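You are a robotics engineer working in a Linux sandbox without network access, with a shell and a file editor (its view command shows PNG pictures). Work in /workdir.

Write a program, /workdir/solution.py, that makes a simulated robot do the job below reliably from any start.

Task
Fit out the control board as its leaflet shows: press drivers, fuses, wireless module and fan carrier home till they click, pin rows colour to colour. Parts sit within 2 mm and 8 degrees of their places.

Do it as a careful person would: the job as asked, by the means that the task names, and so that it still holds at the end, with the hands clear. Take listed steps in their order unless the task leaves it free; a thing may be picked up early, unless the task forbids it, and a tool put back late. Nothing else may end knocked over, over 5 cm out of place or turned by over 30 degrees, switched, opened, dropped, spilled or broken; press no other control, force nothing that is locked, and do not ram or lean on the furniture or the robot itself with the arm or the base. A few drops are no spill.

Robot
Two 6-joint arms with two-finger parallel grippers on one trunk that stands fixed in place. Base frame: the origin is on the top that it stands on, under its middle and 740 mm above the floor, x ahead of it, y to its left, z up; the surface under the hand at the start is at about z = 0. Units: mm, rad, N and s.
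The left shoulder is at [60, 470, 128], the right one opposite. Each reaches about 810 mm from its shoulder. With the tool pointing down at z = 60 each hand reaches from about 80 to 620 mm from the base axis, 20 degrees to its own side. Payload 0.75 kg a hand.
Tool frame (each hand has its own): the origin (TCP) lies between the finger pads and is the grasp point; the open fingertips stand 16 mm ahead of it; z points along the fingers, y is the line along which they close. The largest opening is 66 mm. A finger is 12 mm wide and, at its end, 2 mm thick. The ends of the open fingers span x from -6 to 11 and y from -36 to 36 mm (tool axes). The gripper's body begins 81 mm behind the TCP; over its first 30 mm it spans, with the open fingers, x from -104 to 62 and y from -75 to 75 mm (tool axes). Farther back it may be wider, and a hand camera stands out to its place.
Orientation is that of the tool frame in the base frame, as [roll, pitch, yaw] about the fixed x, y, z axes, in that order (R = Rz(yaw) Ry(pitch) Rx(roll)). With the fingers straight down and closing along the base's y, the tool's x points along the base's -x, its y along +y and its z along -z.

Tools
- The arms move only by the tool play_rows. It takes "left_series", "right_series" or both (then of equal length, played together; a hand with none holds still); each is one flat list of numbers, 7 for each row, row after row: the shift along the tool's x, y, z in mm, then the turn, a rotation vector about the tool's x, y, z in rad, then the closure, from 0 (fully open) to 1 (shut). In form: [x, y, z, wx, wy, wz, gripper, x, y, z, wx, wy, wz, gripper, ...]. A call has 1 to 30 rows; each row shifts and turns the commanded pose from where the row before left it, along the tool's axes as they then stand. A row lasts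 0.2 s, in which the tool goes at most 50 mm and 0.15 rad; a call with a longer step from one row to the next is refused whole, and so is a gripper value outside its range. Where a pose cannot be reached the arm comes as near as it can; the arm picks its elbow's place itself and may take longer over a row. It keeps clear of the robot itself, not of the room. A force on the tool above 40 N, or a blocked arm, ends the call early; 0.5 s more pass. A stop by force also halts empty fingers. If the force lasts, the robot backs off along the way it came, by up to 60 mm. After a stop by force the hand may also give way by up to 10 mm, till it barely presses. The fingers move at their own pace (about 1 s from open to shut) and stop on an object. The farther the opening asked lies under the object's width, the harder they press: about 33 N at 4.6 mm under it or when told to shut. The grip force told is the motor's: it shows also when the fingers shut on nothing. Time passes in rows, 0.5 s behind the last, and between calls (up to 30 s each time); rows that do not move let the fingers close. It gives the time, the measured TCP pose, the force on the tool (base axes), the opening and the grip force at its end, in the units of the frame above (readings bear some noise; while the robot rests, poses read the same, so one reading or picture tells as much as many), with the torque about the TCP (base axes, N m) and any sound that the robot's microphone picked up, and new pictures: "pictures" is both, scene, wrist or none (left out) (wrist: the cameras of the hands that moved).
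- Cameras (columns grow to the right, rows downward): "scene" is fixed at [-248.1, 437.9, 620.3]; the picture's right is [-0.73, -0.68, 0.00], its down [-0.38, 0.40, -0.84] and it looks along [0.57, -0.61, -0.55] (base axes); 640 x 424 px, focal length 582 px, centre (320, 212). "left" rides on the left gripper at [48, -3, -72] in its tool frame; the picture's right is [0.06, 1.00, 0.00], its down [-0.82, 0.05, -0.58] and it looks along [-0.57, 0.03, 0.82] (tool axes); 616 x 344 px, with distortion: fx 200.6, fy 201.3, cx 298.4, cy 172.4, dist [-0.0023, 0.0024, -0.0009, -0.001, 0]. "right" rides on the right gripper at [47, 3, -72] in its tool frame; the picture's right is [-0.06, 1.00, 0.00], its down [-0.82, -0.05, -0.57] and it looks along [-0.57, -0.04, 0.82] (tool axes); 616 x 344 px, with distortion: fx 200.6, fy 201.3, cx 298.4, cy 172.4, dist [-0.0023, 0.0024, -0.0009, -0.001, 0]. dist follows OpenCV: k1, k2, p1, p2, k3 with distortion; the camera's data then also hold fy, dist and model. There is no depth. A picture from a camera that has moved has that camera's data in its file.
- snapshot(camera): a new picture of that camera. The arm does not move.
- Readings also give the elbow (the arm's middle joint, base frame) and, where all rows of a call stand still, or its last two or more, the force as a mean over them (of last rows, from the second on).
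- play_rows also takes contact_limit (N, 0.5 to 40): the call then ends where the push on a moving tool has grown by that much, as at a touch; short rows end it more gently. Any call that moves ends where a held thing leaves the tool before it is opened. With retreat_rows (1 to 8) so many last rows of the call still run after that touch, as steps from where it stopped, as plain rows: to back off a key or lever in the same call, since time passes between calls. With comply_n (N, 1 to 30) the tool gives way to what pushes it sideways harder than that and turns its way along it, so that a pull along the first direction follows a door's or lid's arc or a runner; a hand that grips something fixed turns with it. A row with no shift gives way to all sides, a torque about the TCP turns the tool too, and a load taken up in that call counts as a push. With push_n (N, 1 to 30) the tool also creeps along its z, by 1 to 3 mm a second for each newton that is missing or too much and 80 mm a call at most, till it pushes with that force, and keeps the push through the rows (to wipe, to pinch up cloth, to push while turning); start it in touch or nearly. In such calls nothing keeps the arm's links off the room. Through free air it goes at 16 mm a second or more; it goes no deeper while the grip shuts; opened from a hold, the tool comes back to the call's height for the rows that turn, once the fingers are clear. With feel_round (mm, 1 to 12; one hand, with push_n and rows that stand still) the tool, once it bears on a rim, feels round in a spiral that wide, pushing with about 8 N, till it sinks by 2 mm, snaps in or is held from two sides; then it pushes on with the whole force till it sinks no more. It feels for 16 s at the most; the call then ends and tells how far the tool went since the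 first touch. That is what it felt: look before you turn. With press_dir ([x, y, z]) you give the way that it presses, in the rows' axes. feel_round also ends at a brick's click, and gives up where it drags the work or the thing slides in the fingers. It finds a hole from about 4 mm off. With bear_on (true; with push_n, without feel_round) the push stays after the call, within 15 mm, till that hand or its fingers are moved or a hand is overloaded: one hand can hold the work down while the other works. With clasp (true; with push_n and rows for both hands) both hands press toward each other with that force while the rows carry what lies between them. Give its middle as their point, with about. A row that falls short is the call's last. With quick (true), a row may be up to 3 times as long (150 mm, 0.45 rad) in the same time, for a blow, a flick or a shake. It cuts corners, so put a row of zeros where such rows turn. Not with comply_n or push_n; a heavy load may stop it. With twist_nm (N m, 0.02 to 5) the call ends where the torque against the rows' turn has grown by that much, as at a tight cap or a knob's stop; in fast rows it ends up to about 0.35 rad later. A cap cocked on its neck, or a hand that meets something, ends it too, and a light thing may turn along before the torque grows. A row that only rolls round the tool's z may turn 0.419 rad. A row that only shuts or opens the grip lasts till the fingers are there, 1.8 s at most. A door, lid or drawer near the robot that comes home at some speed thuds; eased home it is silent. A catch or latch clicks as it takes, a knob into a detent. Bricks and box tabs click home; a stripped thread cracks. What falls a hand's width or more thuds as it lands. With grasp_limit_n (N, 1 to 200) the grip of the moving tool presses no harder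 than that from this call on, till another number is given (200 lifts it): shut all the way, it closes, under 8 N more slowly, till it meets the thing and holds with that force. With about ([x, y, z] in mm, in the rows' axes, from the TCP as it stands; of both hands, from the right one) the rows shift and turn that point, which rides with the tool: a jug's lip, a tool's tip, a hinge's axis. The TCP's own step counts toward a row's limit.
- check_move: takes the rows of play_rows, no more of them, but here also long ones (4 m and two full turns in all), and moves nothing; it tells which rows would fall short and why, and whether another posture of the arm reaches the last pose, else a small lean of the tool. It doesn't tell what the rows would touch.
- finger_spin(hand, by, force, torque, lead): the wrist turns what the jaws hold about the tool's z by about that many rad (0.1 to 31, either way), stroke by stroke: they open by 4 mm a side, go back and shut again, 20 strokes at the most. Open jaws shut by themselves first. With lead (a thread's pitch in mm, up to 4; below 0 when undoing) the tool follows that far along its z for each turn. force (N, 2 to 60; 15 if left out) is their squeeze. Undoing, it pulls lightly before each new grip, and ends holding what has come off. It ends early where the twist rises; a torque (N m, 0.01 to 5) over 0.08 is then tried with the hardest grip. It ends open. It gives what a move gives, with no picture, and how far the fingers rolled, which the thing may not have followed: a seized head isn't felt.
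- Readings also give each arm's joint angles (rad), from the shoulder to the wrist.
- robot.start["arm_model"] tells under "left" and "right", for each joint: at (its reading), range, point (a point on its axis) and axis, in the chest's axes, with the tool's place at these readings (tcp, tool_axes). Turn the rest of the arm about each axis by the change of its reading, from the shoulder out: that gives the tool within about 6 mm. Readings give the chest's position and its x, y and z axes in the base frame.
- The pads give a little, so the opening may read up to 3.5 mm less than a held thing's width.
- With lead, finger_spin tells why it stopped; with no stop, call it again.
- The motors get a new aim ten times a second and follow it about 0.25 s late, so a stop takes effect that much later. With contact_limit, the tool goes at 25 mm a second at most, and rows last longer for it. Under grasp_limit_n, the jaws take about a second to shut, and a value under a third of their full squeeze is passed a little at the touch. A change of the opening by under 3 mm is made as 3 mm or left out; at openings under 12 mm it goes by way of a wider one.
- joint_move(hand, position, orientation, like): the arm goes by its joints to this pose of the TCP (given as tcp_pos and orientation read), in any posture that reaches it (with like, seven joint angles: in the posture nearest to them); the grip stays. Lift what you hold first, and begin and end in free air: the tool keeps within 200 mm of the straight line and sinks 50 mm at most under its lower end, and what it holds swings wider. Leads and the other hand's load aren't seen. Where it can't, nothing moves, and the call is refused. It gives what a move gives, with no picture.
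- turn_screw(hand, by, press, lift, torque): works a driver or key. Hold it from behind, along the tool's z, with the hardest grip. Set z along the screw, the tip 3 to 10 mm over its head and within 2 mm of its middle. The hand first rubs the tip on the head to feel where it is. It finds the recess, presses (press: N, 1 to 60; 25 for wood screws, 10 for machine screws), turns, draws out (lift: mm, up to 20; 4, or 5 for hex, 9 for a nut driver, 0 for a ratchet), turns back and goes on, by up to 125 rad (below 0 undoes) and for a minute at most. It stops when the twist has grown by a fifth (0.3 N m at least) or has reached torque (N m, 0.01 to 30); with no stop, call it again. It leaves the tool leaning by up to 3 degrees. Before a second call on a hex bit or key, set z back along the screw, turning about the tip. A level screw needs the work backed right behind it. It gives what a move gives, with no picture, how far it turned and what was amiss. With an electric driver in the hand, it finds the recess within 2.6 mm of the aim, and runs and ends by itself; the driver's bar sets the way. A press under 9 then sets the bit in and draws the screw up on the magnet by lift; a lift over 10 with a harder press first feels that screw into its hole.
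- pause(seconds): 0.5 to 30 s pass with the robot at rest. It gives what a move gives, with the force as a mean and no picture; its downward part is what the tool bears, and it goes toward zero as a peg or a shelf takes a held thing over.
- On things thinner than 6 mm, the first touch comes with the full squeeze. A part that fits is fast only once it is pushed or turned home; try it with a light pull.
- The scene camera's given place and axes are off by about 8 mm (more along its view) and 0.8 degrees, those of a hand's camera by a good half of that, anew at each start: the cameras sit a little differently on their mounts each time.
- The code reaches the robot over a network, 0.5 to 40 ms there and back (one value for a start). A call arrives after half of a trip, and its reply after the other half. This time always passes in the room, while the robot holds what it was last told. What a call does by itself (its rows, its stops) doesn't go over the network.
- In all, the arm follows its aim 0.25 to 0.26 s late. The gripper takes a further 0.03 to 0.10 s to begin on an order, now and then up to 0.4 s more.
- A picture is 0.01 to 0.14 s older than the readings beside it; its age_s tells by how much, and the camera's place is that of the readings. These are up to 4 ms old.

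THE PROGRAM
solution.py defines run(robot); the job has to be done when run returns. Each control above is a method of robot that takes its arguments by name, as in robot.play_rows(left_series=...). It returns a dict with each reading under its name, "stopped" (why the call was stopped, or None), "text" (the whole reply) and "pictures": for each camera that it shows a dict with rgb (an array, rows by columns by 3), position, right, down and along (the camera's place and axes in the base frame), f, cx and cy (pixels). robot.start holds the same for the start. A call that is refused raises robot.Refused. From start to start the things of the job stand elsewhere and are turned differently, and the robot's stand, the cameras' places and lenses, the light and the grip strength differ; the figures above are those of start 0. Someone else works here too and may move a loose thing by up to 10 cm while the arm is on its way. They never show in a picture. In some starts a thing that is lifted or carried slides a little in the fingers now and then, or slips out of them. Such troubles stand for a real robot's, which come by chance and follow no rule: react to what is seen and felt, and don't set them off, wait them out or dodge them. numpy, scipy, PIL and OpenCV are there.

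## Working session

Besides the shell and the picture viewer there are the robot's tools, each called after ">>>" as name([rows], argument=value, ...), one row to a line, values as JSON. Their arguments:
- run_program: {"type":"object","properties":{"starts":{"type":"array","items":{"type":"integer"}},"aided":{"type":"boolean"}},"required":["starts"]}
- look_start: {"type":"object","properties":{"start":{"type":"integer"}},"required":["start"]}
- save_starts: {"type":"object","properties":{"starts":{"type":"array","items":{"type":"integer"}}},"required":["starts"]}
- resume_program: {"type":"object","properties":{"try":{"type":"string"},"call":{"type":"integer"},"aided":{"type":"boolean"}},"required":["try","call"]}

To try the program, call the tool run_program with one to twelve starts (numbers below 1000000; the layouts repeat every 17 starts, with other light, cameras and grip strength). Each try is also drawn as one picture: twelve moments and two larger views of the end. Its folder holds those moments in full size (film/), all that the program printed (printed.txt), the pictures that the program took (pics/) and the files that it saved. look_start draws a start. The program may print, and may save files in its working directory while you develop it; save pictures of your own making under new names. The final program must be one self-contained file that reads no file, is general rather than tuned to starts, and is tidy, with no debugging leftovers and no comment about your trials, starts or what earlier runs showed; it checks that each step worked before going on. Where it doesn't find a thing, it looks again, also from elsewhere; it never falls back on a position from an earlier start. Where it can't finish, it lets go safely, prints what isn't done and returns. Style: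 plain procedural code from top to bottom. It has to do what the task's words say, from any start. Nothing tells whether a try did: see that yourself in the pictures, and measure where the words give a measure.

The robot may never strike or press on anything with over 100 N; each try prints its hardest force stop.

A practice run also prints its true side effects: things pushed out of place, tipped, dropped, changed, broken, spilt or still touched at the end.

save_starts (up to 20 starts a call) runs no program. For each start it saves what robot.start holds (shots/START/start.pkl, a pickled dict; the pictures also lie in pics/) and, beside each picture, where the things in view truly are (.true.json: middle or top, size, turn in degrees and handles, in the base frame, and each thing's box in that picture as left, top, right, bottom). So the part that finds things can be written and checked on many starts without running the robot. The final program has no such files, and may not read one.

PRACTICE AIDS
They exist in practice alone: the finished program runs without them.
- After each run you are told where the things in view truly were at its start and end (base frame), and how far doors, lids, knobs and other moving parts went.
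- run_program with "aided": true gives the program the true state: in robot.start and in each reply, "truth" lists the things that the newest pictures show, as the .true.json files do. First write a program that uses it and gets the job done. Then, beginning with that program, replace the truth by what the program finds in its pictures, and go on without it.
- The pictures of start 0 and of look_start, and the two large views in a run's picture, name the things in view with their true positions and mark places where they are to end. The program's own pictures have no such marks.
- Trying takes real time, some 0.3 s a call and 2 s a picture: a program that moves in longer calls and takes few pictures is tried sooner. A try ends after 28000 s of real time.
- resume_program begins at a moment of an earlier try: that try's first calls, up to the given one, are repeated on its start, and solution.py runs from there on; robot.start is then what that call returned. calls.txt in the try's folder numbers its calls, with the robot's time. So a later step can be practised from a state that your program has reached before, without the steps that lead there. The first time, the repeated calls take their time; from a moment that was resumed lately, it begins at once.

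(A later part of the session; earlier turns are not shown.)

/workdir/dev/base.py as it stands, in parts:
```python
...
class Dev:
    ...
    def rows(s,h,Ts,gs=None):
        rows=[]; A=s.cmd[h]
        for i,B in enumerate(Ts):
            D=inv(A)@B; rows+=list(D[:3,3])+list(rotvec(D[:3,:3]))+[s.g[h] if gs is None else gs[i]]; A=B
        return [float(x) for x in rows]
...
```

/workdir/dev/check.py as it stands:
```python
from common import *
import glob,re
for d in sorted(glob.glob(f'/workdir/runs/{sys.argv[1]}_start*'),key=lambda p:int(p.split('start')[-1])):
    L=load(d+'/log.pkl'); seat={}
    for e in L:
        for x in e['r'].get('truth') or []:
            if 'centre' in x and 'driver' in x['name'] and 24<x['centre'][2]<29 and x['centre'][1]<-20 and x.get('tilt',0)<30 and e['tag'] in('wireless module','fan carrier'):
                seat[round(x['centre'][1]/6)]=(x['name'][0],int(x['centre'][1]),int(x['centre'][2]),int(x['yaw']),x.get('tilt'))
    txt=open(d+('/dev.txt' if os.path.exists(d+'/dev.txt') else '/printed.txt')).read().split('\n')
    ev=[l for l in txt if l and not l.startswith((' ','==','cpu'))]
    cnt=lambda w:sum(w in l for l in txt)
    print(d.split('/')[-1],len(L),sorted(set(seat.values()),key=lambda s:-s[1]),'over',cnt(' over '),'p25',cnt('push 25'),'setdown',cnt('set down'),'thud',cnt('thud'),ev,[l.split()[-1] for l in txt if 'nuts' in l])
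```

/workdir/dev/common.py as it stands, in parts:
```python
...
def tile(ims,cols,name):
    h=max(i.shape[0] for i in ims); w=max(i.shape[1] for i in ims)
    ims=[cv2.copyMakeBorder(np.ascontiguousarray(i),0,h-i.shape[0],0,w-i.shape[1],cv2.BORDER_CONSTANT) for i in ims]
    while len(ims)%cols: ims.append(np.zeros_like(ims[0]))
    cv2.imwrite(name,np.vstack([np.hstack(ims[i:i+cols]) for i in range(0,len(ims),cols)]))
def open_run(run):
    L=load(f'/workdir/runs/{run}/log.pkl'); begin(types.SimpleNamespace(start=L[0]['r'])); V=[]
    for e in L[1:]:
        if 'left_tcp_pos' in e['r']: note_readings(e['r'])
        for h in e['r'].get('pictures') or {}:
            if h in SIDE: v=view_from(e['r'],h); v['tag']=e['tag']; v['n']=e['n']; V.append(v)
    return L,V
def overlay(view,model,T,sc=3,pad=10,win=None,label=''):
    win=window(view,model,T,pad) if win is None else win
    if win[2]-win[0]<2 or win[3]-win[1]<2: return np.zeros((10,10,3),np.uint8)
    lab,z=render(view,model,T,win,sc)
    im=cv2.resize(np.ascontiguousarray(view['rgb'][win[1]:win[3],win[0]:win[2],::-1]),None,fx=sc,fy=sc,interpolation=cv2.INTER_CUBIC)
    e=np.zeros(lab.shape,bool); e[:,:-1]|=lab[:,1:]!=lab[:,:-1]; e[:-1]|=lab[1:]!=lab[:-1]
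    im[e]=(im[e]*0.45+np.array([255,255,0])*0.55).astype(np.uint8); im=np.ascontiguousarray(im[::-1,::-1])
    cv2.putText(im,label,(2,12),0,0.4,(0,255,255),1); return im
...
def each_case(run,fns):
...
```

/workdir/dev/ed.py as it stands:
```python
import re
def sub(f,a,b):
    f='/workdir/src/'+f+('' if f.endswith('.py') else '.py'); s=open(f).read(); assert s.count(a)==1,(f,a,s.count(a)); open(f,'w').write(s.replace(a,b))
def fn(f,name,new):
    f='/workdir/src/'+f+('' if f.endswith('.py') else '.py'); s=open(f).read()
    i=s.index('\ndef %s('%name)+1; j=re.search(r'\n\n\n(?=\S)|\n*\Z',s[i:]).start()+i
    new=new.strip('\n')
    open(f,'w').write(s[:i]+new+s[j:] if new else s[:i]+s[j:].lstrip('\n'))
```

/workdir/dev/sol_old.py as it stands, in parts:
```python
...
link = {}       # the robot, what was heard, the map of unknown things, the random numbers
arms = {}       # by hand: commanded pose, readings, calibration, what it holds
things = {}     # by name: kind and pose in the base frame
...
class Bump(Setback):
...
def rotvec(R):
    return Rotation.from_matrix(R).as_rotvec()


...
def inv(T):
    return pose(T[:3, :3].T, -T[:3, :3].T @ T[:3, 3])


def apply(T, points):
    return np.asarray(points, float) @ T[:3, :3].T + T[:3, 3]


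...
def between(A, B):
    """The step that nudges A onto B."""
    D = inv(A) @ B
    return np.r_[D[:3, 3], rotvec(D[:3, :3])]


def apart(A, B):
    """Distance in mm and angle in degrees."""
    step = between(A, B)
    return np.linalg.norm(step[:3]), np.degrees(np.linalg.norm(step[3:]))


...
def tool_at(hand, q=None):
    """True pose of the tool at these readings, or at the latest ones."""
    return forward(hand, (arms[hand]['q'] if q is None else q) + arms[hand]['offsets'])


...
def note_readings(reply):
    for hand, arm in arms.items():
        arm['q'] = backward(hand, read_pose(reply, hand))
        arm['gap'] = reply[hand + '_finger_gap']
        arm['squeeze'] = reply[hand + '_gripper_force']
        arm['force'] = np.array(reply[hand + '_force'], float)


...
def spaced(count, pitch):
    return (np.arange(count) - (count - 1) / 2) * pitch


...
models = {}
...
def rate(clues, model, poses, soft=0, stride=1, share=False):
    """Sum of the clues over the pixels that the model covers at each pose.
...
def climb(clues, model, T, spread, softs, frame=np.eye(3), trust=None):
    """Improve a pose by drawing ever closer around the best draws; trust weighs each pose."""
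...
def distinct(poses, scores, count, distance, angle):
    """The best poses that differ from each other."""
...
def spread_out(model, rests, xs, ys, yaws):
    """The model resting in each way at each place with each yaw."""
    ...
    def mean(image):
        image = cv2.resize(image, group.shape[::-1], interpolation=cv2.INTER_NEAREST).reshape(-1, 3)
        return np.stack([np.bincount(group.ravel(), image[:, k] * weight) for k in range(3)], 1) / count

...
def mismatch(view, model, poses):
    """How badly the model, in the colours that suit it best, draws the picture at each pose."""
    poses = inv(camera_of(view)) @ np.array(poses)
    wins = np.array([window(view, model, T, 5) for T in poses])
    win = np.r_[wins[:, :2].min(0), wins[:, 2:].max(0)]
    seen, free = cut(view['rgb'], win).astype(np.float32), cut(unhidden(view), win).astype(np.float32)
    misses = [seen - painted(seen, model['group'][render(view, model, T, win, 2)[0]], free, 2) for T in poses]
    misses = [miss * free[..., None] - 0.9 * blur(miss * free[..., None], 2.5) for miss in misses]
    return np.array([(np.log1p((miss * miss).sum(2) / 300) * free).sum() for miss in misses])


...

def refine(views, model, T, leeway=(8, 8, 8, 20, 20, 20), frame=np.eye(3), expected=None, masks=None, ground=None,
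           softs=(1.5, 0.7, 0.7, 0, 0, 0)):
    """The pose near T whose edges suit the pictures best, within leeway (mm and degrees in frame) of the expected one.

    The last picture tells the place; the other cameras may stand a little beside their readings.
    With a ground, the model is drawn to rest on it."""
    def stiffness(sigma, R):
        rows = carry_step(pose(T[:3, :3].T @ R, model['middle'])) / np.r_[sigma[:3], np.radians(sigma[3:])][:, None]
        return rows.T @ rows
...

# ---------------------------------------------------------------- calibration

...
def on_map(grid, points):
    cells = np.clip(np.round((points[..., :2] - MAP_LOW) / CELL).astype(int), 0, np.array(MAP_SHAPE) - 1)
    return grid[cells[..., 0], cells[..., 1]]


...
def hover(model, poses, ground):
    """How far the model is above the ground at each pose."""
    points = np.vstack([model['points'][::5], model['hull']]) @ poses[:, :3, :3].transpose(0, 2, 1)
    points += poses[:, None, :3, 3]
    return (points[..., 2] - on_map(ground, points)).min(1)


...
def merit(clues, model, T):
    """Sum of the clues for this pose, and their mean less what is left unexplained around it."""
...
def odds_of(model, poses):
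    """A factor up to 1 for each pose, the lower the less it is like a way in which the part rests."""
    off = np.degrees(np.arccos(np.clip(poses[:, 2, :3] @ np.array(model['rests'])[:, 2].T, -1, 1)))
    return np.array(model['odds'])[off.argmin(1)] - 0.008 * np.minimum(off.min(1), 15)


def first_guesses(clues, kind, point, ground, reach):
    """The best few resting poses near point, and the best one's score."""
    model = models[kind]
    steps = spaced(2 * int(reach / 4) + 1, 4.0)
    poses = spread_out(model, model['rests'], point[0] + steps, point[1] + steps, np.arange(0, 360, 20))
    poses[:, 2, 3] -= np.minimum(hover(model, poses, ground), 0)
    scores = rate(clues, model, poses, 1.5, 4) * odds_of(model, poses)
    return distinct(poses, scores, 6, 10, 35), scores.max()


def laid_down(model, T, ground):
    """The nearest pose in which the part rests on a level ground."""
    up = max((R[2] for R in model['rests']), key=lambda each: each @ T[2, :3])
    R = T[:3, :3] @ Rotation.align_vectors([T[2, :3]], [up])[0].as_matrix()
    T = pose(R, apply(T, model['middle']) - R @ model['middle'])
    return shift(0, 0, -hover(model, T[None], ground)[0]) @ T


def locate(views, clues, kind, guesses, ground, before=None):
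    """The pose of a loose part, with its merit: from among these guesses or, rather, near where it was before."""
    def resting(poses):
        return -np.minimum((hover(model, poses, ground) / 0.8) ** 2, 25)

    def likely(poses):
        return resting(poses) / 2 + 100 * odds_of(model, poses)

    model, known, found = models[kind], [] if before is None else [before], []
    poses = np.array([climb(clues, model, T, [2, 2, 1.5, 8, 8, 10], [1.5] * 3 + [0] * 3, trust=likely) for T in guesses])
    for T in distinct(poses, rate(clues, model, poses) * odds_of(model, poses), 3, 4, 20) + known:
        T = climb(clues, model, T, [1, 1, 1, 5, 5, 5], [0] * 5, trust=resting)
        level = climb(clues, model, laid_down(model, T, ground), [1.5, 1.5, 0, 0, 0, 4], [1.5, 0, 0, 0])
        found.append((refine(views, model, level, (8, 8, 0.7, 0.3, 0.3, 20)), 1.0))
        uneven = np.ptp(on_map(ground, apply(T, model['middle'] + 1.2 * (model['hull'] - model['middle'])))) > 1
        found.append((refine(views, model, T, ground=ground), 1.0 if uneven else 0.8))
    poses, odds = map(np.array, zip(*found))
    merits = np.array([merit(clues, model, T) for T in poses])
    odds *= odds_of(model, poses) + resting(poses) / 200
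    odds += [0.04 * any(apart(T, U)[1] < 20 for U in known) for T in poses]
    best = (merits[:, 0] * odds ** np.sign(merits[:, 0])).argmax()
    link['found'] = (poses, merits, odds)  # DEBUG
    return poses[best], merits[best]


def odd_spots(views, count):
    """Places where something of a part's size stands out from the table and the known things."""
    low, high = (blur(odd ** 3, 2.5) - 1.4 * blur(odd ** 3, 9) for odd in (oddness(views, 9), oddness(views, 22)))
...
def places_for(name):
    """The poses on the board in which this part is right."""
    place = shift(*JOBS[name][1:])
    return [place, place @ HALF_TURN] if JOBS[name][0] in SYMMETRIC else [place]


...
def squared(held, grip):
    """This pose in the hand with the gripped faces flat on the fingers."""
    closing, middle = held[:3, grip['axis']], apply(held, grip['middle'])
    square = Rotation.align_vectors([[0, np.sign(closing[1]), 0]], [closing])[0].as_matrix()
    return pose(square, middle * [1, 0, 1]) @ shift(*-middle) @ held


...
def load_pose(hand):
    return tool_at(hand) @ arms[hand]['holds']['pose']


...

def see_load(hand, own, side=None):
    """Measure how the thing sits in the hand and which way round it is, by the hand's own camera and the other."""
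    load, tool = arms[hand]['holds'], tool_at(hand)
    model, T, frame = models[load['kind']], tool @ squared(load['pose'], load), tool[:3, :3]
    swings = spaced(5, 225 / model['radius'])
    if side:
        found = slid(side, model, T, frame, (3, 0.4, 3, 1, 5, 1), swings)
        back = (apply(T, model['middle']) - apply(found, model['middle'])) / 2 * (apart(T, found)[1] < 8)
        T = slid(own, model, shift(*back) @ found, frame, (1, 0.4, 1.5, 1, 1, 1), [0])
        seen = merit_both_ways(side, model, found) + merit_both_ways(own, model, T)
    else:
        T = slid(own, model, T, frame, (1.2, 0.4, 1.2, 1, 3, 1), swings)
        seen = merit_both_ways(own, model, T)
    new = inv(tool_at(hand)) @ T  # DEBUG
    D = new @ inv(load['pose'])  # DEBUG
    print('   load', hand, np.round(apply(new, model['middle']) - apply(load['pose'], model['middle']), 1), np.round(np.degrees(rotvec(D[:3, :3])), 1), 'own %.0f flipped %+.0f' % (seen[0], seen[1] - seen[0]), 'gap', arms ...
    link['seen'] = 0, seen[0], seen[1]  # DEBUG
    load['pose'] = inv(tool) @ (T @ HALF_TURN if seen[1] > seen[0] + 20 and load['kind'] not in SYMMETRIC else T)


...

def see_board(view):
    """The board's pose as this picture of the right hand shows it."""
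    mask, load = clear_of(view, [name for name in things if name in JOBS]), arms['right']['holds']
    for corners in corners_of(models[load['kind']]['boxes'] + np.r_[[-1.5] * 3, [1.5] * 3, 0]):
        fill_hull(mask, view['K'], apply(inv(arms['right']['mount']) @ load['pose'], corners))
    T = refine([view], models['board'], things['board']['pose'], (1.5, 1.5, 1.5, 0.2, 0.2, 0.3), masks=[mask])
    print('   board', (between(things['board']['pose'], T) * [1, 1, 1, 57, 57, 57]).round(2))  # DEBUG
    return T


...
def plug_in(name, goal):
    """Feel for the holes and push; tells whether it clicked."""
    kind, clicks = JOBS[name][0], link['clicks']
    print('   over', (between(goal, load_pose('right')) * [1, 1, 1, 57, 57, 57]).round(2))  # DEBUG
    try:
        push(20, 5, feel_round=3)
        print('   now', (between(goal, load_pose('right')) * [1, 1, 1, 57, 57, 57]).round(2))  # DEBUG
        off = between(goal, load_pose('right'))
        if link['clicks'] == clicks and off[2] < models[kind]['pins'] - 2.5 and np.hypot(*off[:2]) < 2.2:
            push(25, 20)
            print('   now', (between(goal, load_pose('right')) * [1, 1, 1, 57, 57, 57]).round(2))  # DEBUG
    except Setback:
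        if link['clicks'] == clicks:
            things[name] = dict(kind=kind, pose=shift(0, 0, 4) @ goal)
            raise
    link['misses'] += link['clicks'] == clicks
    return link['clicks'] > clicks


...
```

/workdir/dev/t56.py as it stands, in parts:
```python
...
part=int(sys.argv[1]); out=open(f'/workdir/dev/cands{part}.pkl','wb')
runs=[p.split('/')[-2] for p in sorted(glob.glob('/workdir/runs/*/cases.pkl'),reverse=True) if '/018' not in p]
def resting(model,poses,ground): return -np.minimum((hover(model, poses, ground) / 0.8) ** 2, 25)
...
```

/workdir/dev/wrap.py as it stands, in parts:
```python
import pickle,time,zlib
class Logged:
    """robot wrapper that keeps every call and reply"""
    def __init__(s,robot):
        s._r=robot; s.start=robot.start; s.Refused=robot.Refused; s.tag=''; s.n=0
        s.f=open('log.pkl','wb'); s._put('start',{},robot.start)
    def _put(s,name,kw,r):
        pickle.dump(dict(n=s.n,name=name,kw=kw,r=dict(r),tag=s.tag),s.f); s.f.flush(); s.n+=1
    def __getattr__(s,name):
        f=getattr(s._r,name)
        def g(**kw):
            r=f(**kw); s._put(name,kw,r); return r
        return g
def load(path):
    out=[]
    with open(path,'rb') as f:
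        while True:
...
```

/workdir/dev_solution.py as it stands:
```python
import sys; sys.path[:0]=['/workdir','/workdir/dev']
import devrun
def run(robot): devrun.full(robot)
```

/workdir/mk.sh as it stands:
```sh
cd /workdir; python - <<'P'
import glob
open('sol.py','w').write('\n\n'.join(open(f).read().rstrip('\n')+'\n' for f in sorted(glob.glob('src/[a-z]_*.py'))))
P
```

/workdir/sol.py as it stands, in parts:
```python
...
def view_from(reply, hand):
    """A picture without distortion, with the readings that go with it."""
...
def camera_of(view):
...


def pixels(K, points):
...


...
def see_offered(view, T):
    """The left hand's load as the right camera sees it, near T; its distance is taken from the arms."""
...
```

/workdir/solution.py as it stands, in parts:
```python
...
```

```bash
cd /workdir/dev && python - <<'E'
from ed import *
sub('d_fit',"""    win = np.r_[wins[:, :2].min(0), wins[:, 2:].max(0)]
""","""    win = np.r_[wins[:, :2].min(0), wins[:, 2:].max(0)]
    if min(win[2:] - win[:2]) < 8:
        return np.zeros(len(poses))
""")
fn('e_find','first_guesses','''
def first_guesses(clues, kind, point, ground, reach):
    """The best few resting poses near point, with the best for each way to rest, and the highest score."""
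    model = models[kind]
    steps = spaced(2 * int(reach / 4) + 1, 4.0)
    poses = spread_out(model, model['rests'], point[0] + steps, point[1] + steps, np.arange(0, 360, 20))
    poses[:, 2, 3] -= np.minimum(hover(model, poses, ground), 0)
    scores = rate(clues, model, poses, 1.5, 4) * odds_of(model, poses)
    best = distinct(poses, scores, 6, 10, 35)
    for rest in np.split(np.arange(len(poses)), len(model['rests'])):
        T = poses[rest[scores[rest].argmax()]]
        best += [] if any((T == U).all() for U in best) else [T]
    return best, scores.max()
''')
fn('e_find','locate','''
def locate(views, clues, kind, guesses, ground, before=None):
    """The pose of a loose part, with its merit: from among these guesses or, rather, near where it was before."""
    def resting(poses):
        return -np.minimum((hover(model, poses, ground) / 0.8) ** 2, 25)

    def likely(poses):
        return resting(poses) / 2 + 100 * odds_of(model, poses)

    model, known, found = models[kind], [] if before is None else [before], []
    poses = np.array([climb(clues, model, T, [2, 2, 1.5, 8, 8, 10], [1.5] * 3 + [0] * 3, trust=likely) for T in guesses])
    scores = rate(clues, model, poses) * odds_of(model, poses)
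    good = scores >= min(0.6 * scores.max(), scores.max())
    for T in distinct(poses[good], scores[good], 7, 4, 20) + known:
        T = climb(clues, model, T, [1, 1, 1, 5, 5, 5], [0] * 5, trust=resting)
        level = climb(clues, model, laid_down(model, T, ground), [1.5, 1.5, 0, 0, 0, 4], [1.5, 0, 0, 0])
        found.append((refine(views, model, level, (8, 8, 0.7, 0.3, 0.3, 20)), 1.0))
        uneven = np.ptp(on_map(ground, apply(T, model['middle'] + 1.2 * (model['hull'] - model['middle'])))) > 1
        found.append((refine(views, model, T, ground=ground), 1.0 if uneven else 0.8))
    poses, odds = map(np.array, zip(*found))
    merits = np.array([merit(clues, model, T) for T in poses])
    odds *= odds_of(model, poses) + resting(poses) / 200
    odds += [0.04 * any(apart(T, U)[1] < 20 for U in known) for T in poses]
    best = (merits[:, 0] * odds ** np.sign(merits[:, 0]) - 0.35 * sum(mismatch(view, model, poses) for view in views)).argmax()
    link['found'] = (poses, merits, odds)  # DEBUG
    return poses[best], merits[best]
''')
E
cd ..; sh mk.sh; cd dev; cat > t63.py <<'E'
# insertion benchmark: measured part pose against measured place when the part is in the holes; old and new code
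from common import *
import glob,io,contextlib,importlib
import sol_old
new_refine=sol.refine
src=open('sol_old.py').read(); ns=sol.__dict__; exec(src[src.index('def refine'):src.index('# ---------------------------------------------------------------- calibration')].replace('def refine','def old_refine'),ns)
part=int(sys.argv[1]); rows=[]
runs=[p.split('/')[-2] for p in sorted(glob.glob('/workdir/runs/*/cases.pkl'),reverse=True) if '/018' not in p and '/019' not in p]
for run in runs[part::2]:
    last={}; 
    for c,args,L in each_case(run,['see_load','see_board']):
        if c['fn']=='see_load':
            if args[0]!='right' or not(len(args)>2 or arms['right']['holds']['kind']=='carrier'): continue
            h0=copy.deepcopy(arms['right']['holds'])
            for tag,f in (('old',sol.old_refine),('new',new_refine)):
                sol.refine=f; arms['right']['holds']=copy.deepcopy(h0)
                with contextlib.redirect_stdout(io.StringIO()): see_load(*args)
                last[tag]=arms['right']['holds']['pose']
            boards={t:things['board']['pose'] for t in last}
            if h0['kind']!='carrier': continue
        else:
            boards={}
            for tag,f in (('old',sol.old_refine),('new',new_refine)):
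                sol.refine=f
                with contextlib.redirect_stdout(io.StringIO()): boards[tag]=see_board(*args)
        # is the next picture-less stretch a push that clicks?
        k=c['n']+1
        while k<len(L) and 'feel_round' not in L[k]['kw'] and not L[k]['r'].get('pictures'): k+=1
        if k>=len(L) or 'feel_round' not in L[k]['kw'] or 'snap' not in L[k]['r']['text']: continue
        h=arms['right']['holds']; out=[]
        for j in (k-1,k):
          note_readings(L[j]['r'])
          for tag in('old','new'):
            T=tool_at('right')@last[tag]
            e=min((between(boards[tag]@p,T) for p in places_for(h['name'])),key=lambda s:np.linalg.norm(s[3:]))
            out.append(e*[1,1,1,57.3,57.3,57.3])
        rows.append((run,k,h['kind'],h['axis'],np.array(out)))
pickle.dump(rows,open(f'ins{part}.pkl','wb'))
E
(timeout 570 python t63.py 0 > r1.txt 2>&1 &) ; timeout 570 python t63.py 1; sleep 30; cat r1.txt; python - <<'E'
import pickle,numpy as np
np.set_printoptions(precision=2,suppress=True,linewidth=170)
R=pickle.load(open('ins0.pkl','rb'))+pickle.load(open('ins1.pkl','rb'))
for key in sorted({r[2:4] for r in R}):
    A=np.array([r[4] for r in R if r[2:4]==key]); print(key,len(A))
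    for i,t in ((2,'old'),(3,'new')): print('  ',t,'mean',A[:,i].mean(0),'sd',A[:,i].std(0))
    print('   diff sd',(A[:,3]-A[:,2]).std(0),'max',abs(A[:,3]-A[:,2]).max(0))
E
```

```text
Traceback (most recent call last):
  File "<stdin>", line 3, in <module>
FileNotFoundError: [Errno 2] No such file or directory: 'ins0.pkl'
```

```bash
cd /workdir/dev && sleep 60; cat r1.txt; ls -la ins*; ps aux | grep t63 | head -3; cat > t64.py <<'E'
import pickle,numpy as np
np.set_printoptions(precision=2,suppress=True,linewidth=170)
R=pickle.load(open('ins0.pkl','rb'))+pickle.load(open('ins1.pkl','rb'))
for key in sorted({r[2:4] for r in R}):
    A=np.array([r[4] for r in R if r[2:4]==key]); print(key,len(A))
    for i,t in ((2,'old'),(3,'new')): print('  ',t,'mean',A[:,i].mean(0),'sd',A[:,i].std(0))
    print('   diff sd',(A[:,3]-A[:,2]).std(0),'max',abs(A[:,3]-A[:,2]).max(0))
E
python t64.py
```

```text
-rw-r--r-- 1 agent agent 22333 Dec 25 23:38 ins0.pkl
-rw-r--r-- 1 agent agent 20141 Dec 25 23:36 ins1.pkl
agent     8996  0.0  0.0   4320  2656 ?        S    23:38   0:00 grep t63
('blue', 0) 3
   old mean [ 0.82  1.11 -1.89  0.28 -0.1  -0.01] sd [0.45 0.15 0.84 0.36 0.58 0.08]
   new mean [ 0.45  0.72 -1.68 -0.43  0.33  0.21] sd [0.56 0.07 0.81 0.98 0.77 0.45]
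   diff sd [0.33 0.14 0.29 0.68 0.54 0.51] max [0.81 0.58 0.41 1.67 1.18 0.94]
('blue', 1) 66
   old mean [ 0.18  0.32 -0.36  0.58 -0.45 -0.05] sd [0.57 0.28 1.61 0.58 0.42 0.25]
   new mean [ 0.22  0.22 -0.36  0.6  -0.56  0.16] sd [0.58 0.3  1.6  0.74 0.74 0.31]
   diff sd [0.16 0.1  0.3  0.36 0.58 0.26] max [0.54 0.32 0.95 1.04 3.47 0.87]
('carrier', 0) 18
   old mean [-0.49 -0.51 -0.09 -0.75  0.83 -0.09] sd [0.34 0.52 0.51 0.89 0.5  0.14]
   new mean [-0.51 -0.52 -0.08 -0.76  0.84 -0.04] sd [0.35 0.52 0.51 0.88 0.53 0.15]
   diff sd [0.08 0.03 0.02 0.07 0.11 0.06] max [0.22 0.1  0.05 0.2  0.25 0.19]
('gold', 1) 23
   old mean [ 0.48  0.24 -0.81  0.44 -0.46 -0.09] sd [0.66 0.34 1.64 0.61 0.33 0.46]
   new mean [ 0.36  0.24 -0.71  0.44 -0.73 -0.03] sd [0.69 0.31 1.69 0.67 0.48 0.55]
   diff sd [0.11 0.07 0.17 0.3  0.34 0.24] max [0.32 0.13 0.4  0.62 1.24 0.57]
('module', 0) 4
   old mean [ 0.36  0.27 -0.63  0.37 -0.34  0.14] sd [0.25 0.28 0.53 0.37 0.19 0.1 ]
   new mean [ 0.37  0.17 -0.62  0.71 -0.39  0.06] sd [0.26 0.33 0.47 0.46 0.18 0.12]
   diff sd [0.03 0.07 0.1  0.49 0.03 0.05] max [0.05 0.15 0.16 1.08 0.09 0.15]
('module', 1) 17
   old mean [ 0.24  0.36 -1.03  0.96 -0.64  0.02] sd [0.62 0.43 0.87 0.37 0.51 0.17]
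   new mean [ 0.36  0.17 -0.99  0.76 -0.69  0.25] sd [0.45 0.37 0.96 0.51 0.5  0.31]
   diff sd [0.24 0.25 0.19 0.38 0.2  0.25] max [0.61 1.   0.51 1.33 0.54 0.7 ]
('red', 0) 22
   old mean [ 0.03 -0.28 -0.31 -0.38  0.16  0.07] sd [0.22 0.63 0.87 0.8  0.51 0.18]
   new mean [-0.01 -0.29 -0.17 -0.28  0.05 -0.29] sd [0.23 0.69 0.87 0.96 0.5  0.44]
   diff sd [0.13 0.13 0.13 0.46 0.32 0.52] max [0.29 0.24 0.37 1.23 0.89 1.55]
('yellow', 0) 20
   old mean [-0.03 -0.29 -0.5  -0.31  0.25 -0.05] sd [0.23 0.67 0.84 0.63 0.38 0.21]
   new mean [-0.05 -0.43 -0.26 -0.39  0.35 -0.04] sd [0.18 0.83 0.96 0.61 0.45 0.38]
   diff sd [0.11 0.23 0.23 0.3  0.23 0.42] max [0.29 0.54 0.81 0.63 0.54 0.98]
```

```bash
cd /workdir/dev && python - <<'E'
import pickle,numpy as np
np.set_printoptions(precision=2,suppress=True,linewidth=170)
R=pickle.load(open('ins0.pkl','rb'))+pickle.load(open('ins1.pkl','rb'))
for r in sorted(R,key=lambda r:-abs(r[4][3]-r[4][2])[3:].max())[:8]: print(r[:4],r[4][2],r[4][3])
E
cat > t65.py <<'E'
# in-hand: old and new refine, mismatch in both views
from common import *
import glob,io,contextlib
new_refine=sol.refine
src=open('sol_old.py').read(); ns=sol.__dict__; exec(src[src.index('def refine'):src.index('# ---------------------------------------------------------------- calibration')].replace('def refine','def old_refine'),ns)
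ims=[]
for run in sys.argv[1:]:
    for c,args,L in each_case(run,['see_load']):
        if args[0]!='right' or len(args)<3: continue
        h0=copy.deepcopy(arms['right']['holds']); P=[]; m=models[h0['kind']]
        for tag,f in (('old',sol.old_refine),('new',new_refine)):
            sol.refine=f; arms['right']['holds']=copy.deepcopy(h0)
            with contextlib.redirect_stdout(io.StringIO()): see_load(*args)
            P.append(load_pose('right'))
        sq=squared(arms['right']['holds']['pose'],h0)
        print(run,c['n'],h0['kind'],mismatch(args[1],m,P).round(),[ (np.degrees(rotvec((inv(tool_at('right'))@T@inv(squared(h0['pose'],h0)))[:3,:3]))).round(1) for T in P])
E
python t65.py 028_start170 028_start171 028_start175
```

```text
('021_start15', 48, 'blue', 1) [ 0.28  0.06 -2.25  0.67 -0.2  -0.09] [-0.26  0.03 -1.87  0.98  3.28 -0.1 ]
('028_start170', 110, 'blue', 0) [ 0.6   1.3  -3.03 -0.12 -0.23 -0.1 ] [-0.21  0.72 -2.62 -1.79  0.95  0.84]
('024_start29', 54, 'blue', 1) [ 0.07  0.28 -0.27  0.92 -0.91  0.08] [ 0.13  0.1  -0.76  0.27 -2.55  0.31]
('020_start1', 235, 'red', 0) [-0.27  0.15 -0.36 -1.04  0.52  0.14] [-0.48  0.19 -0.03 -1.05 -0.37 -1.41]
('020_start4', 387, 'module', 1) [ 0.32  1.41 -0.35  0.6  -0.76  0.18] [ 0.79  0.4  -0.65 -0.73 -0.84  0.87]
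('020_start5', 197, 'gold', 1) [ 0.41  0.24 -1.39  0.74 -0.15 -0.28] [ 0.39  0.25 -1.36  1.04 -1.39 -0.11]
('028_start170', 196, 'red', 0) [-0.03 -0.07 -0.64 -0.46  0.32  0.  ] [-0.03  0.02 -0.51  0.77  0.01 -0.36]
('028_start170', 253, 'module', 0) [ 0.73  0.14 -0.72 -0.16 -0.12  0.18] [ 0.78  0.01 -0.76  0.93 -0.21  0.16]
028_start170 37 blue [973. 933.] [array([-0.1,  0.2, -0.1]), array([ 0.1,  0. , -0.4])]
028_start170 68 blue [1126. 1057.] [array([ 0.1,  0.4, -1.2]), array([ 0.4,  0.3, -1.2])]
028_start170 102 blue [217. 213.] [array([ 1.1, -1.6,  0.5]), array([ 0. ,  0.1, -0.6])]
028_start170 153 gold [729. 718.] [array([ 0.2, -0.5, -0.6]), array([ 0.5,  0.1, -0.5])]
028_start170 187 red [231. 229.] [array([ 0.2,  0.4, -0.3]), array([-0.1,  1.6,  0.1])]
028_start170 220 yellow [250. 250.] [array([0. , 0.3, 0.1]), array([ 0.3,  0.2, -0.4])]
028_start170 243 module [1120.  982.] [array([ 0.5, -2.3, -0.6]), array([ 0.4, -1.3, -0.6])]
028_start171 45 blue [980. 915.] [array([ 0.1,  0.3, -1. ]), array([ 0.4,  0.1, -1. ])]
028_start171 82 blue [1223. 1217.] [array([ 1.1,  0.2, -0.7]), array([ 0.5,  0.7, -1.1])]
028_start171 127 blue [1315. 1347.] [array([ 1.3, -0.1, -0.9]), array([ 0.5,  0. , -1.2])]
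028_start171 167 gold [1069. 1068.] [array([ 0.2,  0.4, -0.1]), array([ 0.2,  0.4, -0.1])]
028_start171 203 red [306. 313.] [array([-0.2, -0.1,  0.4]), array([ 0.1, -0.3, -0.3])]
028_start171 237 yellow [457. 451.] [array([ 0.1,  0. , -0.1]), array([ 0.4,  0.2, -0.5])]
028_start171 259 module [1165. 1162.] [array([ 0.2, -0.1,  0. ]), array([ 0.1, -0.3,  0.1])]
028_start175 42 blue [1345. 1274.] [array([ 0.9, -0.6,  0. ]), array([ 0.4,  0.1, -0.1])]
028_start175 89 blue [1299. 1253.] [array([ 0.4,  0. , -0.6]), array([ 0.6,  0.3, -0.5])]
028_start175 133 blue [1282. 1248.] [array([0.9, 0.4, 0.1]), array([ 0.5,  0.2, -0.4])]
028_start175 169 gold [954. 950.] [array([ 0.2,  0.6, -0.2]), array([ 0.5,  1. , -0.1])]
028_start175 215 red [337. 331.] [array([-0.2,  0.5,  0.6]), array([-0.7,  1. ,  0.9])]
028_start175 255 yellow [353. 348.] [array([-0.6,  0.3,  1.4]), array([-0.4,  0.5,  0.9])]
028_start175 298 module [1035.  896.] [array([-0.6,  1. ,  0.4]), array([-0.5,  0.5,  0.4])]
```

```bash
cd /workdir && sh mk.sh && cp dev_solution.py solution.py && python -c "import sol"
```

```text
(no output)
```

>>> run_program(starts=[172,173,176,177,178,179], aided=true)

```text
start 172: the program ran to its end; ended at 810 s after 357 calls; force stops 0; side effects: none; picture: runs/031_start172/film.png
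truly, at the start (base frame, mm): blue motor driver middle [190.0, 152.0, 7.0], turned 27.0 degrees; blue motor driver middle [252.0, -21.0, 7.0], turned 129.0 degrees; blue motor driver middle [438.0, 158.0, 7.0], turned -90.0 degrees; gold motor driver middle [438.0, -160.0, 7.0], turned 92.0 degrees; red fuse middle [464.0, -89.0, 3.0], turned -102.0 degrees; yellow fuse middle [200.0, -76.0, 3.0], turned -41.0 degrees; wireless module middle [430.0, 102.0, 7.0], turned 123.0 degrees; fan carrier middle [386.0, -299.0, 24.0], turned -124.0 degrees; spare gear middle [331.0, 284.0, 25.0], turned -90.0 degrees; cover nut middle [331.0, 428.0, 97.0], turned -90.0 degrees; board leaflet middle [615.0, -104.0, 133.0], turned -94.0 degrees; extruder cover middle [331.0, 474.0, 85.0], turned -90.0 degrees; stripped gear middle [331.0, 463.0, 68.0], turned -84.0 degrees; cover nut middle [331.0, 518.0, 97.0], turned -90.0 degrees
truly, at the end (base frame, mm): red fuse middle [304.0, -74.0, 23.0], turned 90.0 degrees; yellow fuse middle [304.0, -111.0, 23.0], turned 90.0 degrees; wireless module middle [305.0, -172.0, 21.0], turned -90.0 degrees; fan carrier middle [349.0, -126.0, 32.0], turned -90.0 degrees; spare gear middle [331.0, 284.0, 25.0], turned -90.0 degrees

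start 173: the program ran to its end; ended at 846 s after 322 calls; force stops 0; side effects: none; picture: runs/031_start173/film.png
truly, at the start (base frame, mm): blue motor driver middle [413.0, 16.0, 7.0], turned 66.0 degrees; blue motor driver middle [152.0, 54.0, 7.0], turned -49.0 degrees; blue motor driver middle [411.0, 101.0, 7.0], turned 135.0 degrees; gold motor driver middle [137.0, -88.0, 7.0], turned 76.0 degrees; red fuse middle [206.0, 170.0, 3.0], turned 74.0 degrees; yellow fuse middle [311.0, -69.0, 9.0], turned 42.0 degrees; wireless module middle [336.0, 10.0, 11.0], turned 126.0 degrees; fan carrier middle [387.0, -164.0, 24.0], turned -73.0 degrees; spare gear middle [281.0, 234.0, 25.0], turned -90.0 degrees; board leaflet middle [570.0, -143.0, 133.0], turned -88.0 degrees; cover nut middle [281.0, 379.0, 97.0], turned -90.0 degrees; extruder cover middle [281.0, 424.0, 85.0], turned -90.0 degrees; stripped gear middle [281.0, 413.0, 68.0], turned -84.0 degrees; cover nut middle [281.0, 469.0, 97.0], turned -90.0 degrees; extruder leaflet middle [585.0, 424.0, 133.0], turned -90.0 degrees
truly, at the end (base frame, mm): red fuse middle [254.0, -124.0, 24.0], turned 90.0 degrees; yellow fuse middle [254.0, -160.0, 23.0], turned -90.0 degrees; wireless module middle [256.0, -222.0, 21.0], turned -90.0 degrees; fan carrier middle [299.0, -176.0, 32.0], turned 90.0 degrees; extruder cover middle [281.0, 424.0, 85.0], turned -90.0 degrees; stripped gear middle [281.0, 413.0, 68.0], turned -84.0 degrees; spare gear middle [281.0, 234.0, 25.0], turned -90.0 degrees; extruder leaflet middle [585.0, 424.0, 133.0], turned -90.0 degrees; board leaflet middle [570.0, -143.0, 133.0], turned -88.0 degrees

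start 176: the program ran to its end; ended at 1825 s after 694 calls; force stops 0; side effects: none; picture: runs/031_start176/film.png
truly, at the start (base frame, mm): blue motor driver middle [251.0, 3.0, 7.0], turned -107.0 degrees; blue motor driver middle [195.0, -98.0, 7.0], turned 139.0 degrees; blue motor driver middle [449.0, 103.0, 7.0], turned -29.0 degrees; gold motor driver middle [425.0, -14.0, 7.0], turned -63.0 degrees; red fuse middle [277.0, 93.0, 4.0], turned -104.0 degrees; yellow fuse middle [471.0, 56.0, 3.0], turned 70.0 degrees; wireless module middle [432.0, -144.0, 7.0], turned -171.0 degrees; fan carrier middle [270.0, -272.0, 24.0], turned -27.0 degrees; spare gear middle [331.0, 284.0, 25.0], turned -90.0 degrees; cover nut middle [331.0, 429.0, 97.0], turned -90.0 degrees; board leaflet middle [621.0, -166.0, 133.0], turned -92.0 degrees; extruder cover middle [331.0, 474.0, 85.0], turned -90.0 degrees; stripped gear middle [331.0, 463.0, 68.0], turned -84.0 degrees
truly, at the end (base frame, mm): blue motor driver middle [349.0, -75.0, 25.0], turned -90.0 degrees; blue motor driver middle [349.0, -109.0, 25.0], turned -90.0 degrees; blue motor driver middle [349.0, -143.0, 25.0], turned -90.0 degrees; gold motor driver middle [349.0, -177.0, 25.0], turned -90.0 degrees; red fuse middle [304.0, -74.0, 23.0], turned 90.0 degrees; yellow fuse middle [304.0, -110.0, 23.0], turned 90.0 degrees; wireless module middle [226.0, -2.0, 7.0], turned -30.0 degrees; fan carrier middle [270.0, -272.0, 24.0], turned -27.0 degrees; spare gear middle [331.0, 284.0, 25.0], turned -90.0 degrees

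start 177: the program ran to its end; ended at 648 s after 289 calls; force stops 0; side effects: none; picture: runs/031_start177/film.png
truly, at the start (base frame, mm): blue motor driver middle [556.0, 102.0, 7.0], turned -119.0 degrees; blue motor driver middle [338.0, 7.0, 7.0], turned 152.0 degrees; blue motor driver middle [242.0, -64.0, 7.0], turned 18.0 degrees; gold motor driver middle [456.0, 108.0, 7.0], turned -19.0 degrees; red fuse middle [226.0, -15.0, 3.0], turned 170.0 degrees; yellow fuse middle [209.0, 185.0, 3.0], turned -82.0 degrees; wireless module middle [461.0, -135.0, 7.0], turned -12.0 degrees; fan carrier middle [171.0, -46.0, 24.0], turned 86.0 degrees; spare gear middle [331.0, 284.0, 25.0], turned -90.0 degrees; board leaflet middle [614.0, -158.0, 133.0], turned -87.0 degrees; cover nut middle [331.0, 429.0, 97.0], turned -90.0 degrees; extruder cover middle [331.0, 474.0, 85.0], turned -90.0 degrees
truly, at the end (base frame, mm): blue motor driver middle [349.0, -75.0, 25.0], turned -90.0 degrees; red fuse middle [304.0, -74.0, 23.0], turned 90.0 degrees; yellow fuse middle [304.0, -110.0, 23.0], turned 90.0 degrees; wireless module middle [306.0, -172.0, 21.0], turned -90.0 degrees; fan carrier middle [349.0, -126.0, 32.0], turned 90.0 degrees; extruder cover middle [331.0, 474.0, 85.0], turned -90.0 degrees; spare gear middle [331.0, 284.0, 25.0], turned -90.0 degrees; cover nut middle [331.0, 519.0, 97.0], turned -90.0 degrees

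start 178: the program ran to its end; ended at 619 s after 268 calls; force stops 0; side effects: none; picture: runs/031_start178/film.png
truly, at the start (base frame, mm): blue motor driver middle [312.0, 40.0, 11.0], turned -56.0 degrees; blue motor driver middle [310.0, -17.0, 8.0], turned -179.0 degrees; gold motor driver middle [425.0, 66.0, 7.0], turned -135.0 degrees; red fuse middle [164.0, -58.0, 3.0], turned -139.0 degrees; yellow fuse middle [396.0, -93.0, 5.0], turned 2.0 degrees; wireless module middle [202.0, -102.0, 7.0], turned -11.0 degrees; fan carrier middle [388.0, -323.0, 24.0], turned -167.0 degrees; spare gear middle [331.0, 284.0, 25.0], turned -90.0 degrees; board leaflet middle [635.0, -106.0, 133.0], turned -90.0 degrees; stripped gear middle [331.0, 463.0, 68.0], turned -84.0 degrees; extruder cover middle [331.0, 474.0, 85.0], turned -90.0 degrees; cover nut middle [331.0, 518.0, 97.0], turned -90.0 degrees
truly, at the end (base frame, mm): blue motor driver middle [349.0, -75.0, 25.0], turned -90.0 degrees; blue motor driver middle [349.0, -109.0, 26.0], turned -90.0 degrees; red fuse middle [304.0, -74.0, 23.0], turned 90.0 degrees; yellow fuse middle [304.0, -110.0, 23.0], turned 90.0 degrees; wireless module middle [305.0, -173.0, 21.0], turned -90.0 degrees; fan carrier middle [349.0, -126.0, 32.0], turned -90.0 degrees; cover nut middle [331.0, 428.0, 97.0], turned -90.0 degrees; extruder cover middle [331.0, 474.0, 85.0], turned -90.0 degrees; spare gear middle [331.0, 284.0, 25.0], turned -90.0 degrees; stripped gear middle [331.0, 463.0, 68.0], turned -84.0 degrees; cover nut middle [331.0, 518.0, 97.0], turned -90.0 degrees

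start 179: the program ran to its end; ended at 701 s after 300 calls; force stops 0; side effects: none; picture: runs/031_start179/film.png
truly, at the start (base frame, mm): blue motor driver middle [421.0, 214.0, 7.0], turned 64.0 degrees; blue motor driver middle [191.0, -95.0, 7.0], turned 8.0 degrees; blue motor driver middle [162.0, 20.0, 7.0], turned 158.0 degrees; gold motor driver middle [293.0, 17.0, 10.0], turned -127.0 degrees; red fuse middle [116.0, 74.0, 3.0], turned 73.0 degrees; yellow fuse middle [217.0, 25.0, 3.0], turned -131.0 degrees; wireless module middle [474.0, 88.0, 7.0], turned 94.0 degrees; fan carrier middle [221.0, -325.0, 24.0], turned -36.0 degrees; cover nut middle [331.0, 428.0, 97.0], turned -90.0 degrees; spare gear middle [331.0, 284.0, 25.0], turned -90.0 degrees; board leaflet middle [544.0, -203.0, 133.0], turned -97.0 degrees; extruder cover middle [331.0, 474.0, 85.0], turned -90.0 degrees; stripped gear middle [331.0, 463.0, 68.0], turned -84.0 degrees; cover nut middle [331.0, 518.0, 97.0], turned -90.0 degrees
truly, at the end (base frame, mm): blue motor driver middle [349.0, -110.0, 25.0], turned -90.0 degrees; blue motor driver middle [349.0, -143.0, 25.0], turned -90.0 degrees; blue motor driver middle [349.0, -75.0, 25.0], turned -90.0 degrees; gold motor driver middle [349.0, -178.0, 25.0], turned -90.0 degrees; red fuse middle [304.0, -74.0, 23.0], turned 90.0 degrees; yellow fuse middle [304.0, -110.0, 23.0], turned 90.0 degrees; wireless module middle [305.0, -172.0, 21.0], turned -90.0 degrees; fan carrier middle [350.0, -126.0, 33.0], turned 90.0 degrees; cover nut middle [331.0, 428.0, 97.0], turned -90.0 degrees; extruder cover middle [331.0, 474.0, 85.0], turned -90.0 degrees; spare gear middle [331.0, 284.0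, 25.0], turned -90.0 degrees; stripped gear middle [331.0, 463.0, 68.0], turned -84.0 degrees; cover nut middle [331.0, 518.0, 97.0], turned -90.0 degrees; board leaflet middle [544.0, -203.0, 133.0], turned -97.0 degrees
```

```bash
cd /workdir/dev && python check.py 031; grep -h "pressed on\|^cpu" ../runs/031*/dev.txt; grep -n "wireless module 0" -A110 ../runs/031_start176/dev.txt | grep -v "fan \|carrier \[" | cut -c1-220
```

```text
031_start172 358 [('b', -75, 26, -90, 1), ('b', -110, 26, -89, 0), ('b', -143, 25, -90, 0), ('g', -177, 26, -91, 1)] over 9 p25 1 setdown 3 thud 0 ['driver Y: the driver Y is not where it was', 'wireless module: it sits badly in the fingers', 'all parts are home'] ['0.47]']
031_start173 323 [('b', -125, 25, -90, 0), ('b', -159, 25, -90, 0), ('b', -193, 25, -89, 0), ('g', -227, 25, -90, 0)] over 8 p25 1 setdown 0 thud 0 ['driver Y: the driver Y is not where it was', 'wireless module: the grip missed', 'all parts are home'] ['0.49]']
031_start176 695 [('b', -75, 25, -90, 0), ('b', -109, 25, -90, 0), ('b', -143, 25, -90, 0), ('g', -177, 25, -90, 0)] over 6 p25 0 setdown 8 thud 0 ['20 A fuse: it slipped from the left hand', 'wireless module: it slipped from the right hand', 'wireless module: the right hand cannot take it over', 'wireless module: the right hand cannot take it over', 'wireless module: the right hand cannot take it over', 'wireless module: the right hand cannot take it over', 'wireless module: the right hand cannot take it over', 'wireless module: the right hand cannot take it over', 'wireless module: the right hand cannot take it over', 'not done: wireless module, fan carrier'] ['0.43]']
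031_start177 290 [('b', -75, 25, -90, 0), ('b', -109, 26, -90, 0), ('b', -143, 25, -91, 1), ('g', -177, 26, -90, 1)] over 8 p25 0 setdown 2 thud 0 ['all parts are home'] [']']
031_start178 269 [('b', -75, 25, -90, 0), ('b', -109, 26, -90, 1), ('b', -143, 26, -91, 1), ('g', -177, 25, -90, 0)] over 8 p25 0 setdown 1 thud 0 ['all parts are home'] ['0.46]']
031_start179 301 [('b', -75, 25, -90, 0), ('b', -110, 25, -90, 0), ('b', -143, 25, -90, 0), ('g', -178, 25, -90, 0)] over 8 p25 0 setdown 1 thud 0 ['20 A fuse: the 20 A fuse is not where it was', 'all parts are home'] ['0.46]']
   pressed on wireless module [1.8 0.9 0.3]
cpu 114 mem 328
   pressed on wireless module [ 1.3  0.9 -0.5]
cpu 136 mem 328
cpu 322 mem 328
   pressed on wireless module [-0.3  0.5 -0.3]
cpu 85 mem 328
   pressed on wireless module [-1.3 -0.5 -0.2]
cpu 86 mem 309
   pressed on wireless module [ 0.5  1.  -1. ]
cpu 98 mem 309
168:== wireless module 0 call 235 cpu 86
169-   grip right seat 0 0.0 5 [ 0.  0. -1.] [ 424. -143.   23.]
170-   relocate wireless module [ 0.   0.5 -0.1  0.  -0.   0.5] 0.38
171-   grip right seat 0 0.0 5 [ 0.  0. -1.] [ 425. -143.   23.]
172-   relocate wireless module [ 0.1 -0.3 -0.  -0.1 -0.  -0.5] 0.38
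173-   grip right seat 0 0.0 5 [ 0.  0. -1.] [ 424. -144.   23.]
174-   relocate wireless module [-0.1  0.2  0.   0.   0.   0.3] 0.4
175-   at [ 0.59 -0.31 -0.18 -0.    0.   -0.  ] [2.4 0.9 5. ]
176-   gap right 24.4 25.4 30.5 [1.8 2.1 8.1]
177-   STOPPED right stopped in row 12 (right hand): the held thing left the tool; the commanded pose is now the measured one 0.0 [2.6 3.2 0.8]
178-wireless module: it slipped from the right hand
179-== wireless module 1 call 246 cpu 90
190-   grip right pass 1 2.0 5 [-0.  0. -1.] [ 428. -125.   17.]
191-   relocate wireless module [-0.3 -0.2  0.1 -0.   0.  -0.1] 0.58
192-   grip right pass 1 2.0 5 [ 0. -0. -1.] [ 427. -125.   17.]
193-   relocate wireless module [ 0.1  0.1  0.   0.   0.  -0. ] 0.52
194-   at [ 0.29 -0.39  0.79 -0.    0.   -0.  ] [-9.8 -8.5 -0.6]
195-   gap right 19.2 20.2 29.7 [-4.8 -3.9  2. ]
196-   set down right [220.  -0.   8.] [-0.  0. -1.]
197-   relocate wireless module [-0.2  1.6 -0.1 -0.   0.   0.3] 0.35
198-   grip left pass 1 2.0 5 [ 0.  0. -1.] [223.  -2.  17.]
199-   relocate wireless module [ 0.4  0.1 -0.2 -0.  -0.   0.4] 0.45
200-   grip left pass 1 2.0 5 [ 0.  0. -1.] [223.  -2.  18.]
201-   relocate wireless module [-0.  -0.4 -0.1  0.   0.  -0.3] 0.41
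202-   at [ 0.18 -0.07 -0.15 -0.    0.   -0.  ] [-0.2 -0.3  3.6]
203-   gap left 19.2 20.2 29.7 [-1.3  1.4  6.5]
204-   load left [-0.1 -0.  -0.5] [ 0.2 -0.6 -0.4] own 1363 flipped +95 gap 19.2
205-   load left [ 0.1 -0.  -0.3] [-0.1 -0.   0. ] own 1457 flipped -85 gap 19.2
206-   offered [ 8.62 40.72  4.18]
207-   gap right 0.0 25.4 22.1 [ 1.6  7.  -4.6]
208-   load left [ 0.1 -0.  -0.2] [-0.1  0.2  0.1] own 1463 flipped -89 gap 19.2
209-   offered [13.12 49.45  6.68]
210-   gap right 0.0 25.4 23.2 [-0.4  4.8 -7.9]
211-   load left [ 0.   0.  -0.1] [ 0.  -0.1 -0.1] own 1454 flipped -110 gap 19.2
212-wireless module: the right hand cannot take it over
213-   set down left [220.   0.   8.] [-0.01 -0.01 -1.  ]
214-   relocate wireless module [   0.5    0.9   -0.1    0.     0.  -178.8] 0.59
215-== wireless module 2 call 319 cpu 109
226-   grip left pass 1 2.0 5 [ 0. -0. -1.] [221.   2.  18.]
227-   relocate wireless module [-0.9 -0.7  0.3 -0.   0.   0.1] 0.43
228-   grip left pass 1 2.0 5 [ 0. -0. -1.] [223.   3.  18.]
229-   relocate wireless module [ 0.   0.4  0.  -0.  -0.   0.4] 0.48
230-   at [ 0.08 -0.    0.33 -0.   -0.   -0.  ] [-4.6 12.2  0.8]
231-   gap left 19.2 20.2 30.3 [-4.9 11.2  0.4]
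232-   load left [-1.8 -0.1 -0.9] [ 0.  -0.1 -0.3] own 1289 flipped +61 gap 19.2
233-   load left [ 0.  0. -0.] [-0.1 -0.3  0.1] own 1397 flipped -60 gap 19.2
234-   offered [ 2.94 17.99  2.03]
235-   gap right 0.0 25.4 22.5 [-2.6  1.6  3.6]
236-   load left [ 0.1  0.1 -0. ] [-0.  -0.1  0.3] own 1297 flipped -121 gap 19.2
237-   offered [11.08 38.34  5.  ]
238-   gap right 0.0 25.4 23.4 [ 0.1 -0.7 -7. ]
239-   load left [-0.  -0.1 -0.1] [-0.   0.2 -0.3] own 1381 flipped -97 gap 19.2
240-wireless module: the right hand cannot take it over
241-   set down left [220.   0.   8.] [-0. -0. -1.]
242-   relocate wireless module [  -0.4    0.9   -0.1    0.     0.  -178.8] 0.59
243-== wireless module 3 call 379 cpu 120
254-   grip left pass 1 2.0 5 [ 0. -0. -1.] [222.   1.  18.]
255-   relocate wireless module [-1.   0.3  0.2 -0.   0.  -0.1] 0.42
256-   grip left pass 1 2.0 5 [ 0. -0. -1.] [222.   2.  18.]
257-   relocate wireless module [-0.4  0.1  0.3 -0.  -0.   0.3] 0.49
258-   at [-0.65 -0.53  0.17 -0.   -0.    0.  ] [-1.2  8.9  1.3]
259-   gap left 19.2 20.2 30.0 [-2.  10.5  2. ]
260-   load left [ 0.6  0.1 -0.4] [-0.  -0.6  0. ] own 1318 flipped +104 gap 19.2
261-   load left [ 0.1 -0.  -0.4] [-0.  -0.1 -0.1] own 1418 flipped -116 gap 19.2
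262-   offered [10.53 37.95  4.65]
263-   gap right 0.0 25.4 22.2 [-0.8  0.5 -7.1]
264-   load left [ 0.2 -0.  -0.4] [-0.1  0.6  0. ] own 1441 flipped -108 gap 19.2
265-   offered [12.09 48.64  5.4 ]
266-   gap right 0.0 25.4 23.5 [ 2.5  8.5 -4. ]
267-   load left [ 0.1 -0.  -0.3] [ 0.   0.4 -0.1] own 1462 flipped -113 gap 19.2
268-wireless module: the right hand cannot take it over
269-   set down left [220.   0.   8.] [ 0.  0. -1.]
270-   relocate wireless module [  0.5  -0.1  -0.1   0.   -0.  178.6] 0.58
271-== wireless module 4 call 437 cpu 135
```

```bash
cd /workdir/dev && cat > t66.py <<'E'
from common import *
run=sys.argv[1]; ims=[]; k=0
for c,args,L in each_case(run,['close_on']):
    if args[0]!='right' or not arms['left']['holds'] or c['n']<int(sys.argv[2]): continue
    saved=copy.deepcopy(arms)
    pics=[j for j in range(c['n']) if 'right' in (L[j]['r'].get('pictures') or {})][-2:]
    T=None
    for j in pics:
        note_readings(L[j]['r']); v=view_from(L[j]['r'],'right'); m=models[arms['left']['holds']['kind']]
        T0=load_pose('left'); T=see_offered(v,T0 if T is None else T); print(j,(inv(tool_at('right'))@T)[:3,3]-(inv(tool_at('right'))@T0)[:3,3],tool_at('right')[:3,2],tool_at('left')[:3,2],arms['left']['q'],arms['right']['q'])
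        p=pixels(v['K'],apply(inv(camera_of(v))@T0,m['middle'])).astype(int); win=np.clip(np.r_[p-[100,70],p+[100,70]],0,[616,344,616,344])
        ims+=[overlay(v,m,inv(camera_of(v))@U,2,win=win) for U in (T0,T)]
    k+=1
    if k==int(sys.argv[3]): break
tile(ims,2,'/workdir/v/a.png')
E
python t66.py 031_start176 250 1
```

```text
290 [ 3.75 25.44  1.81] [0.77 0.63 0.01] [-0.77 -0.64  0.  ] [0.8  0.7  1.56 1.49 1.59 1.72] [ 1.64  0.35  2.31 -2.04  1.31 -1.2 ]
291 [ 8.3  40.18  3.11] [ 0.77  0.64 -0.  ] [-0.77 -0.64  0.  ] [0.8  0.7  1.56 1.49 1.59 1.72] [ 1.52  0.3   2.27 -2.14  1.2  -1.23]
```

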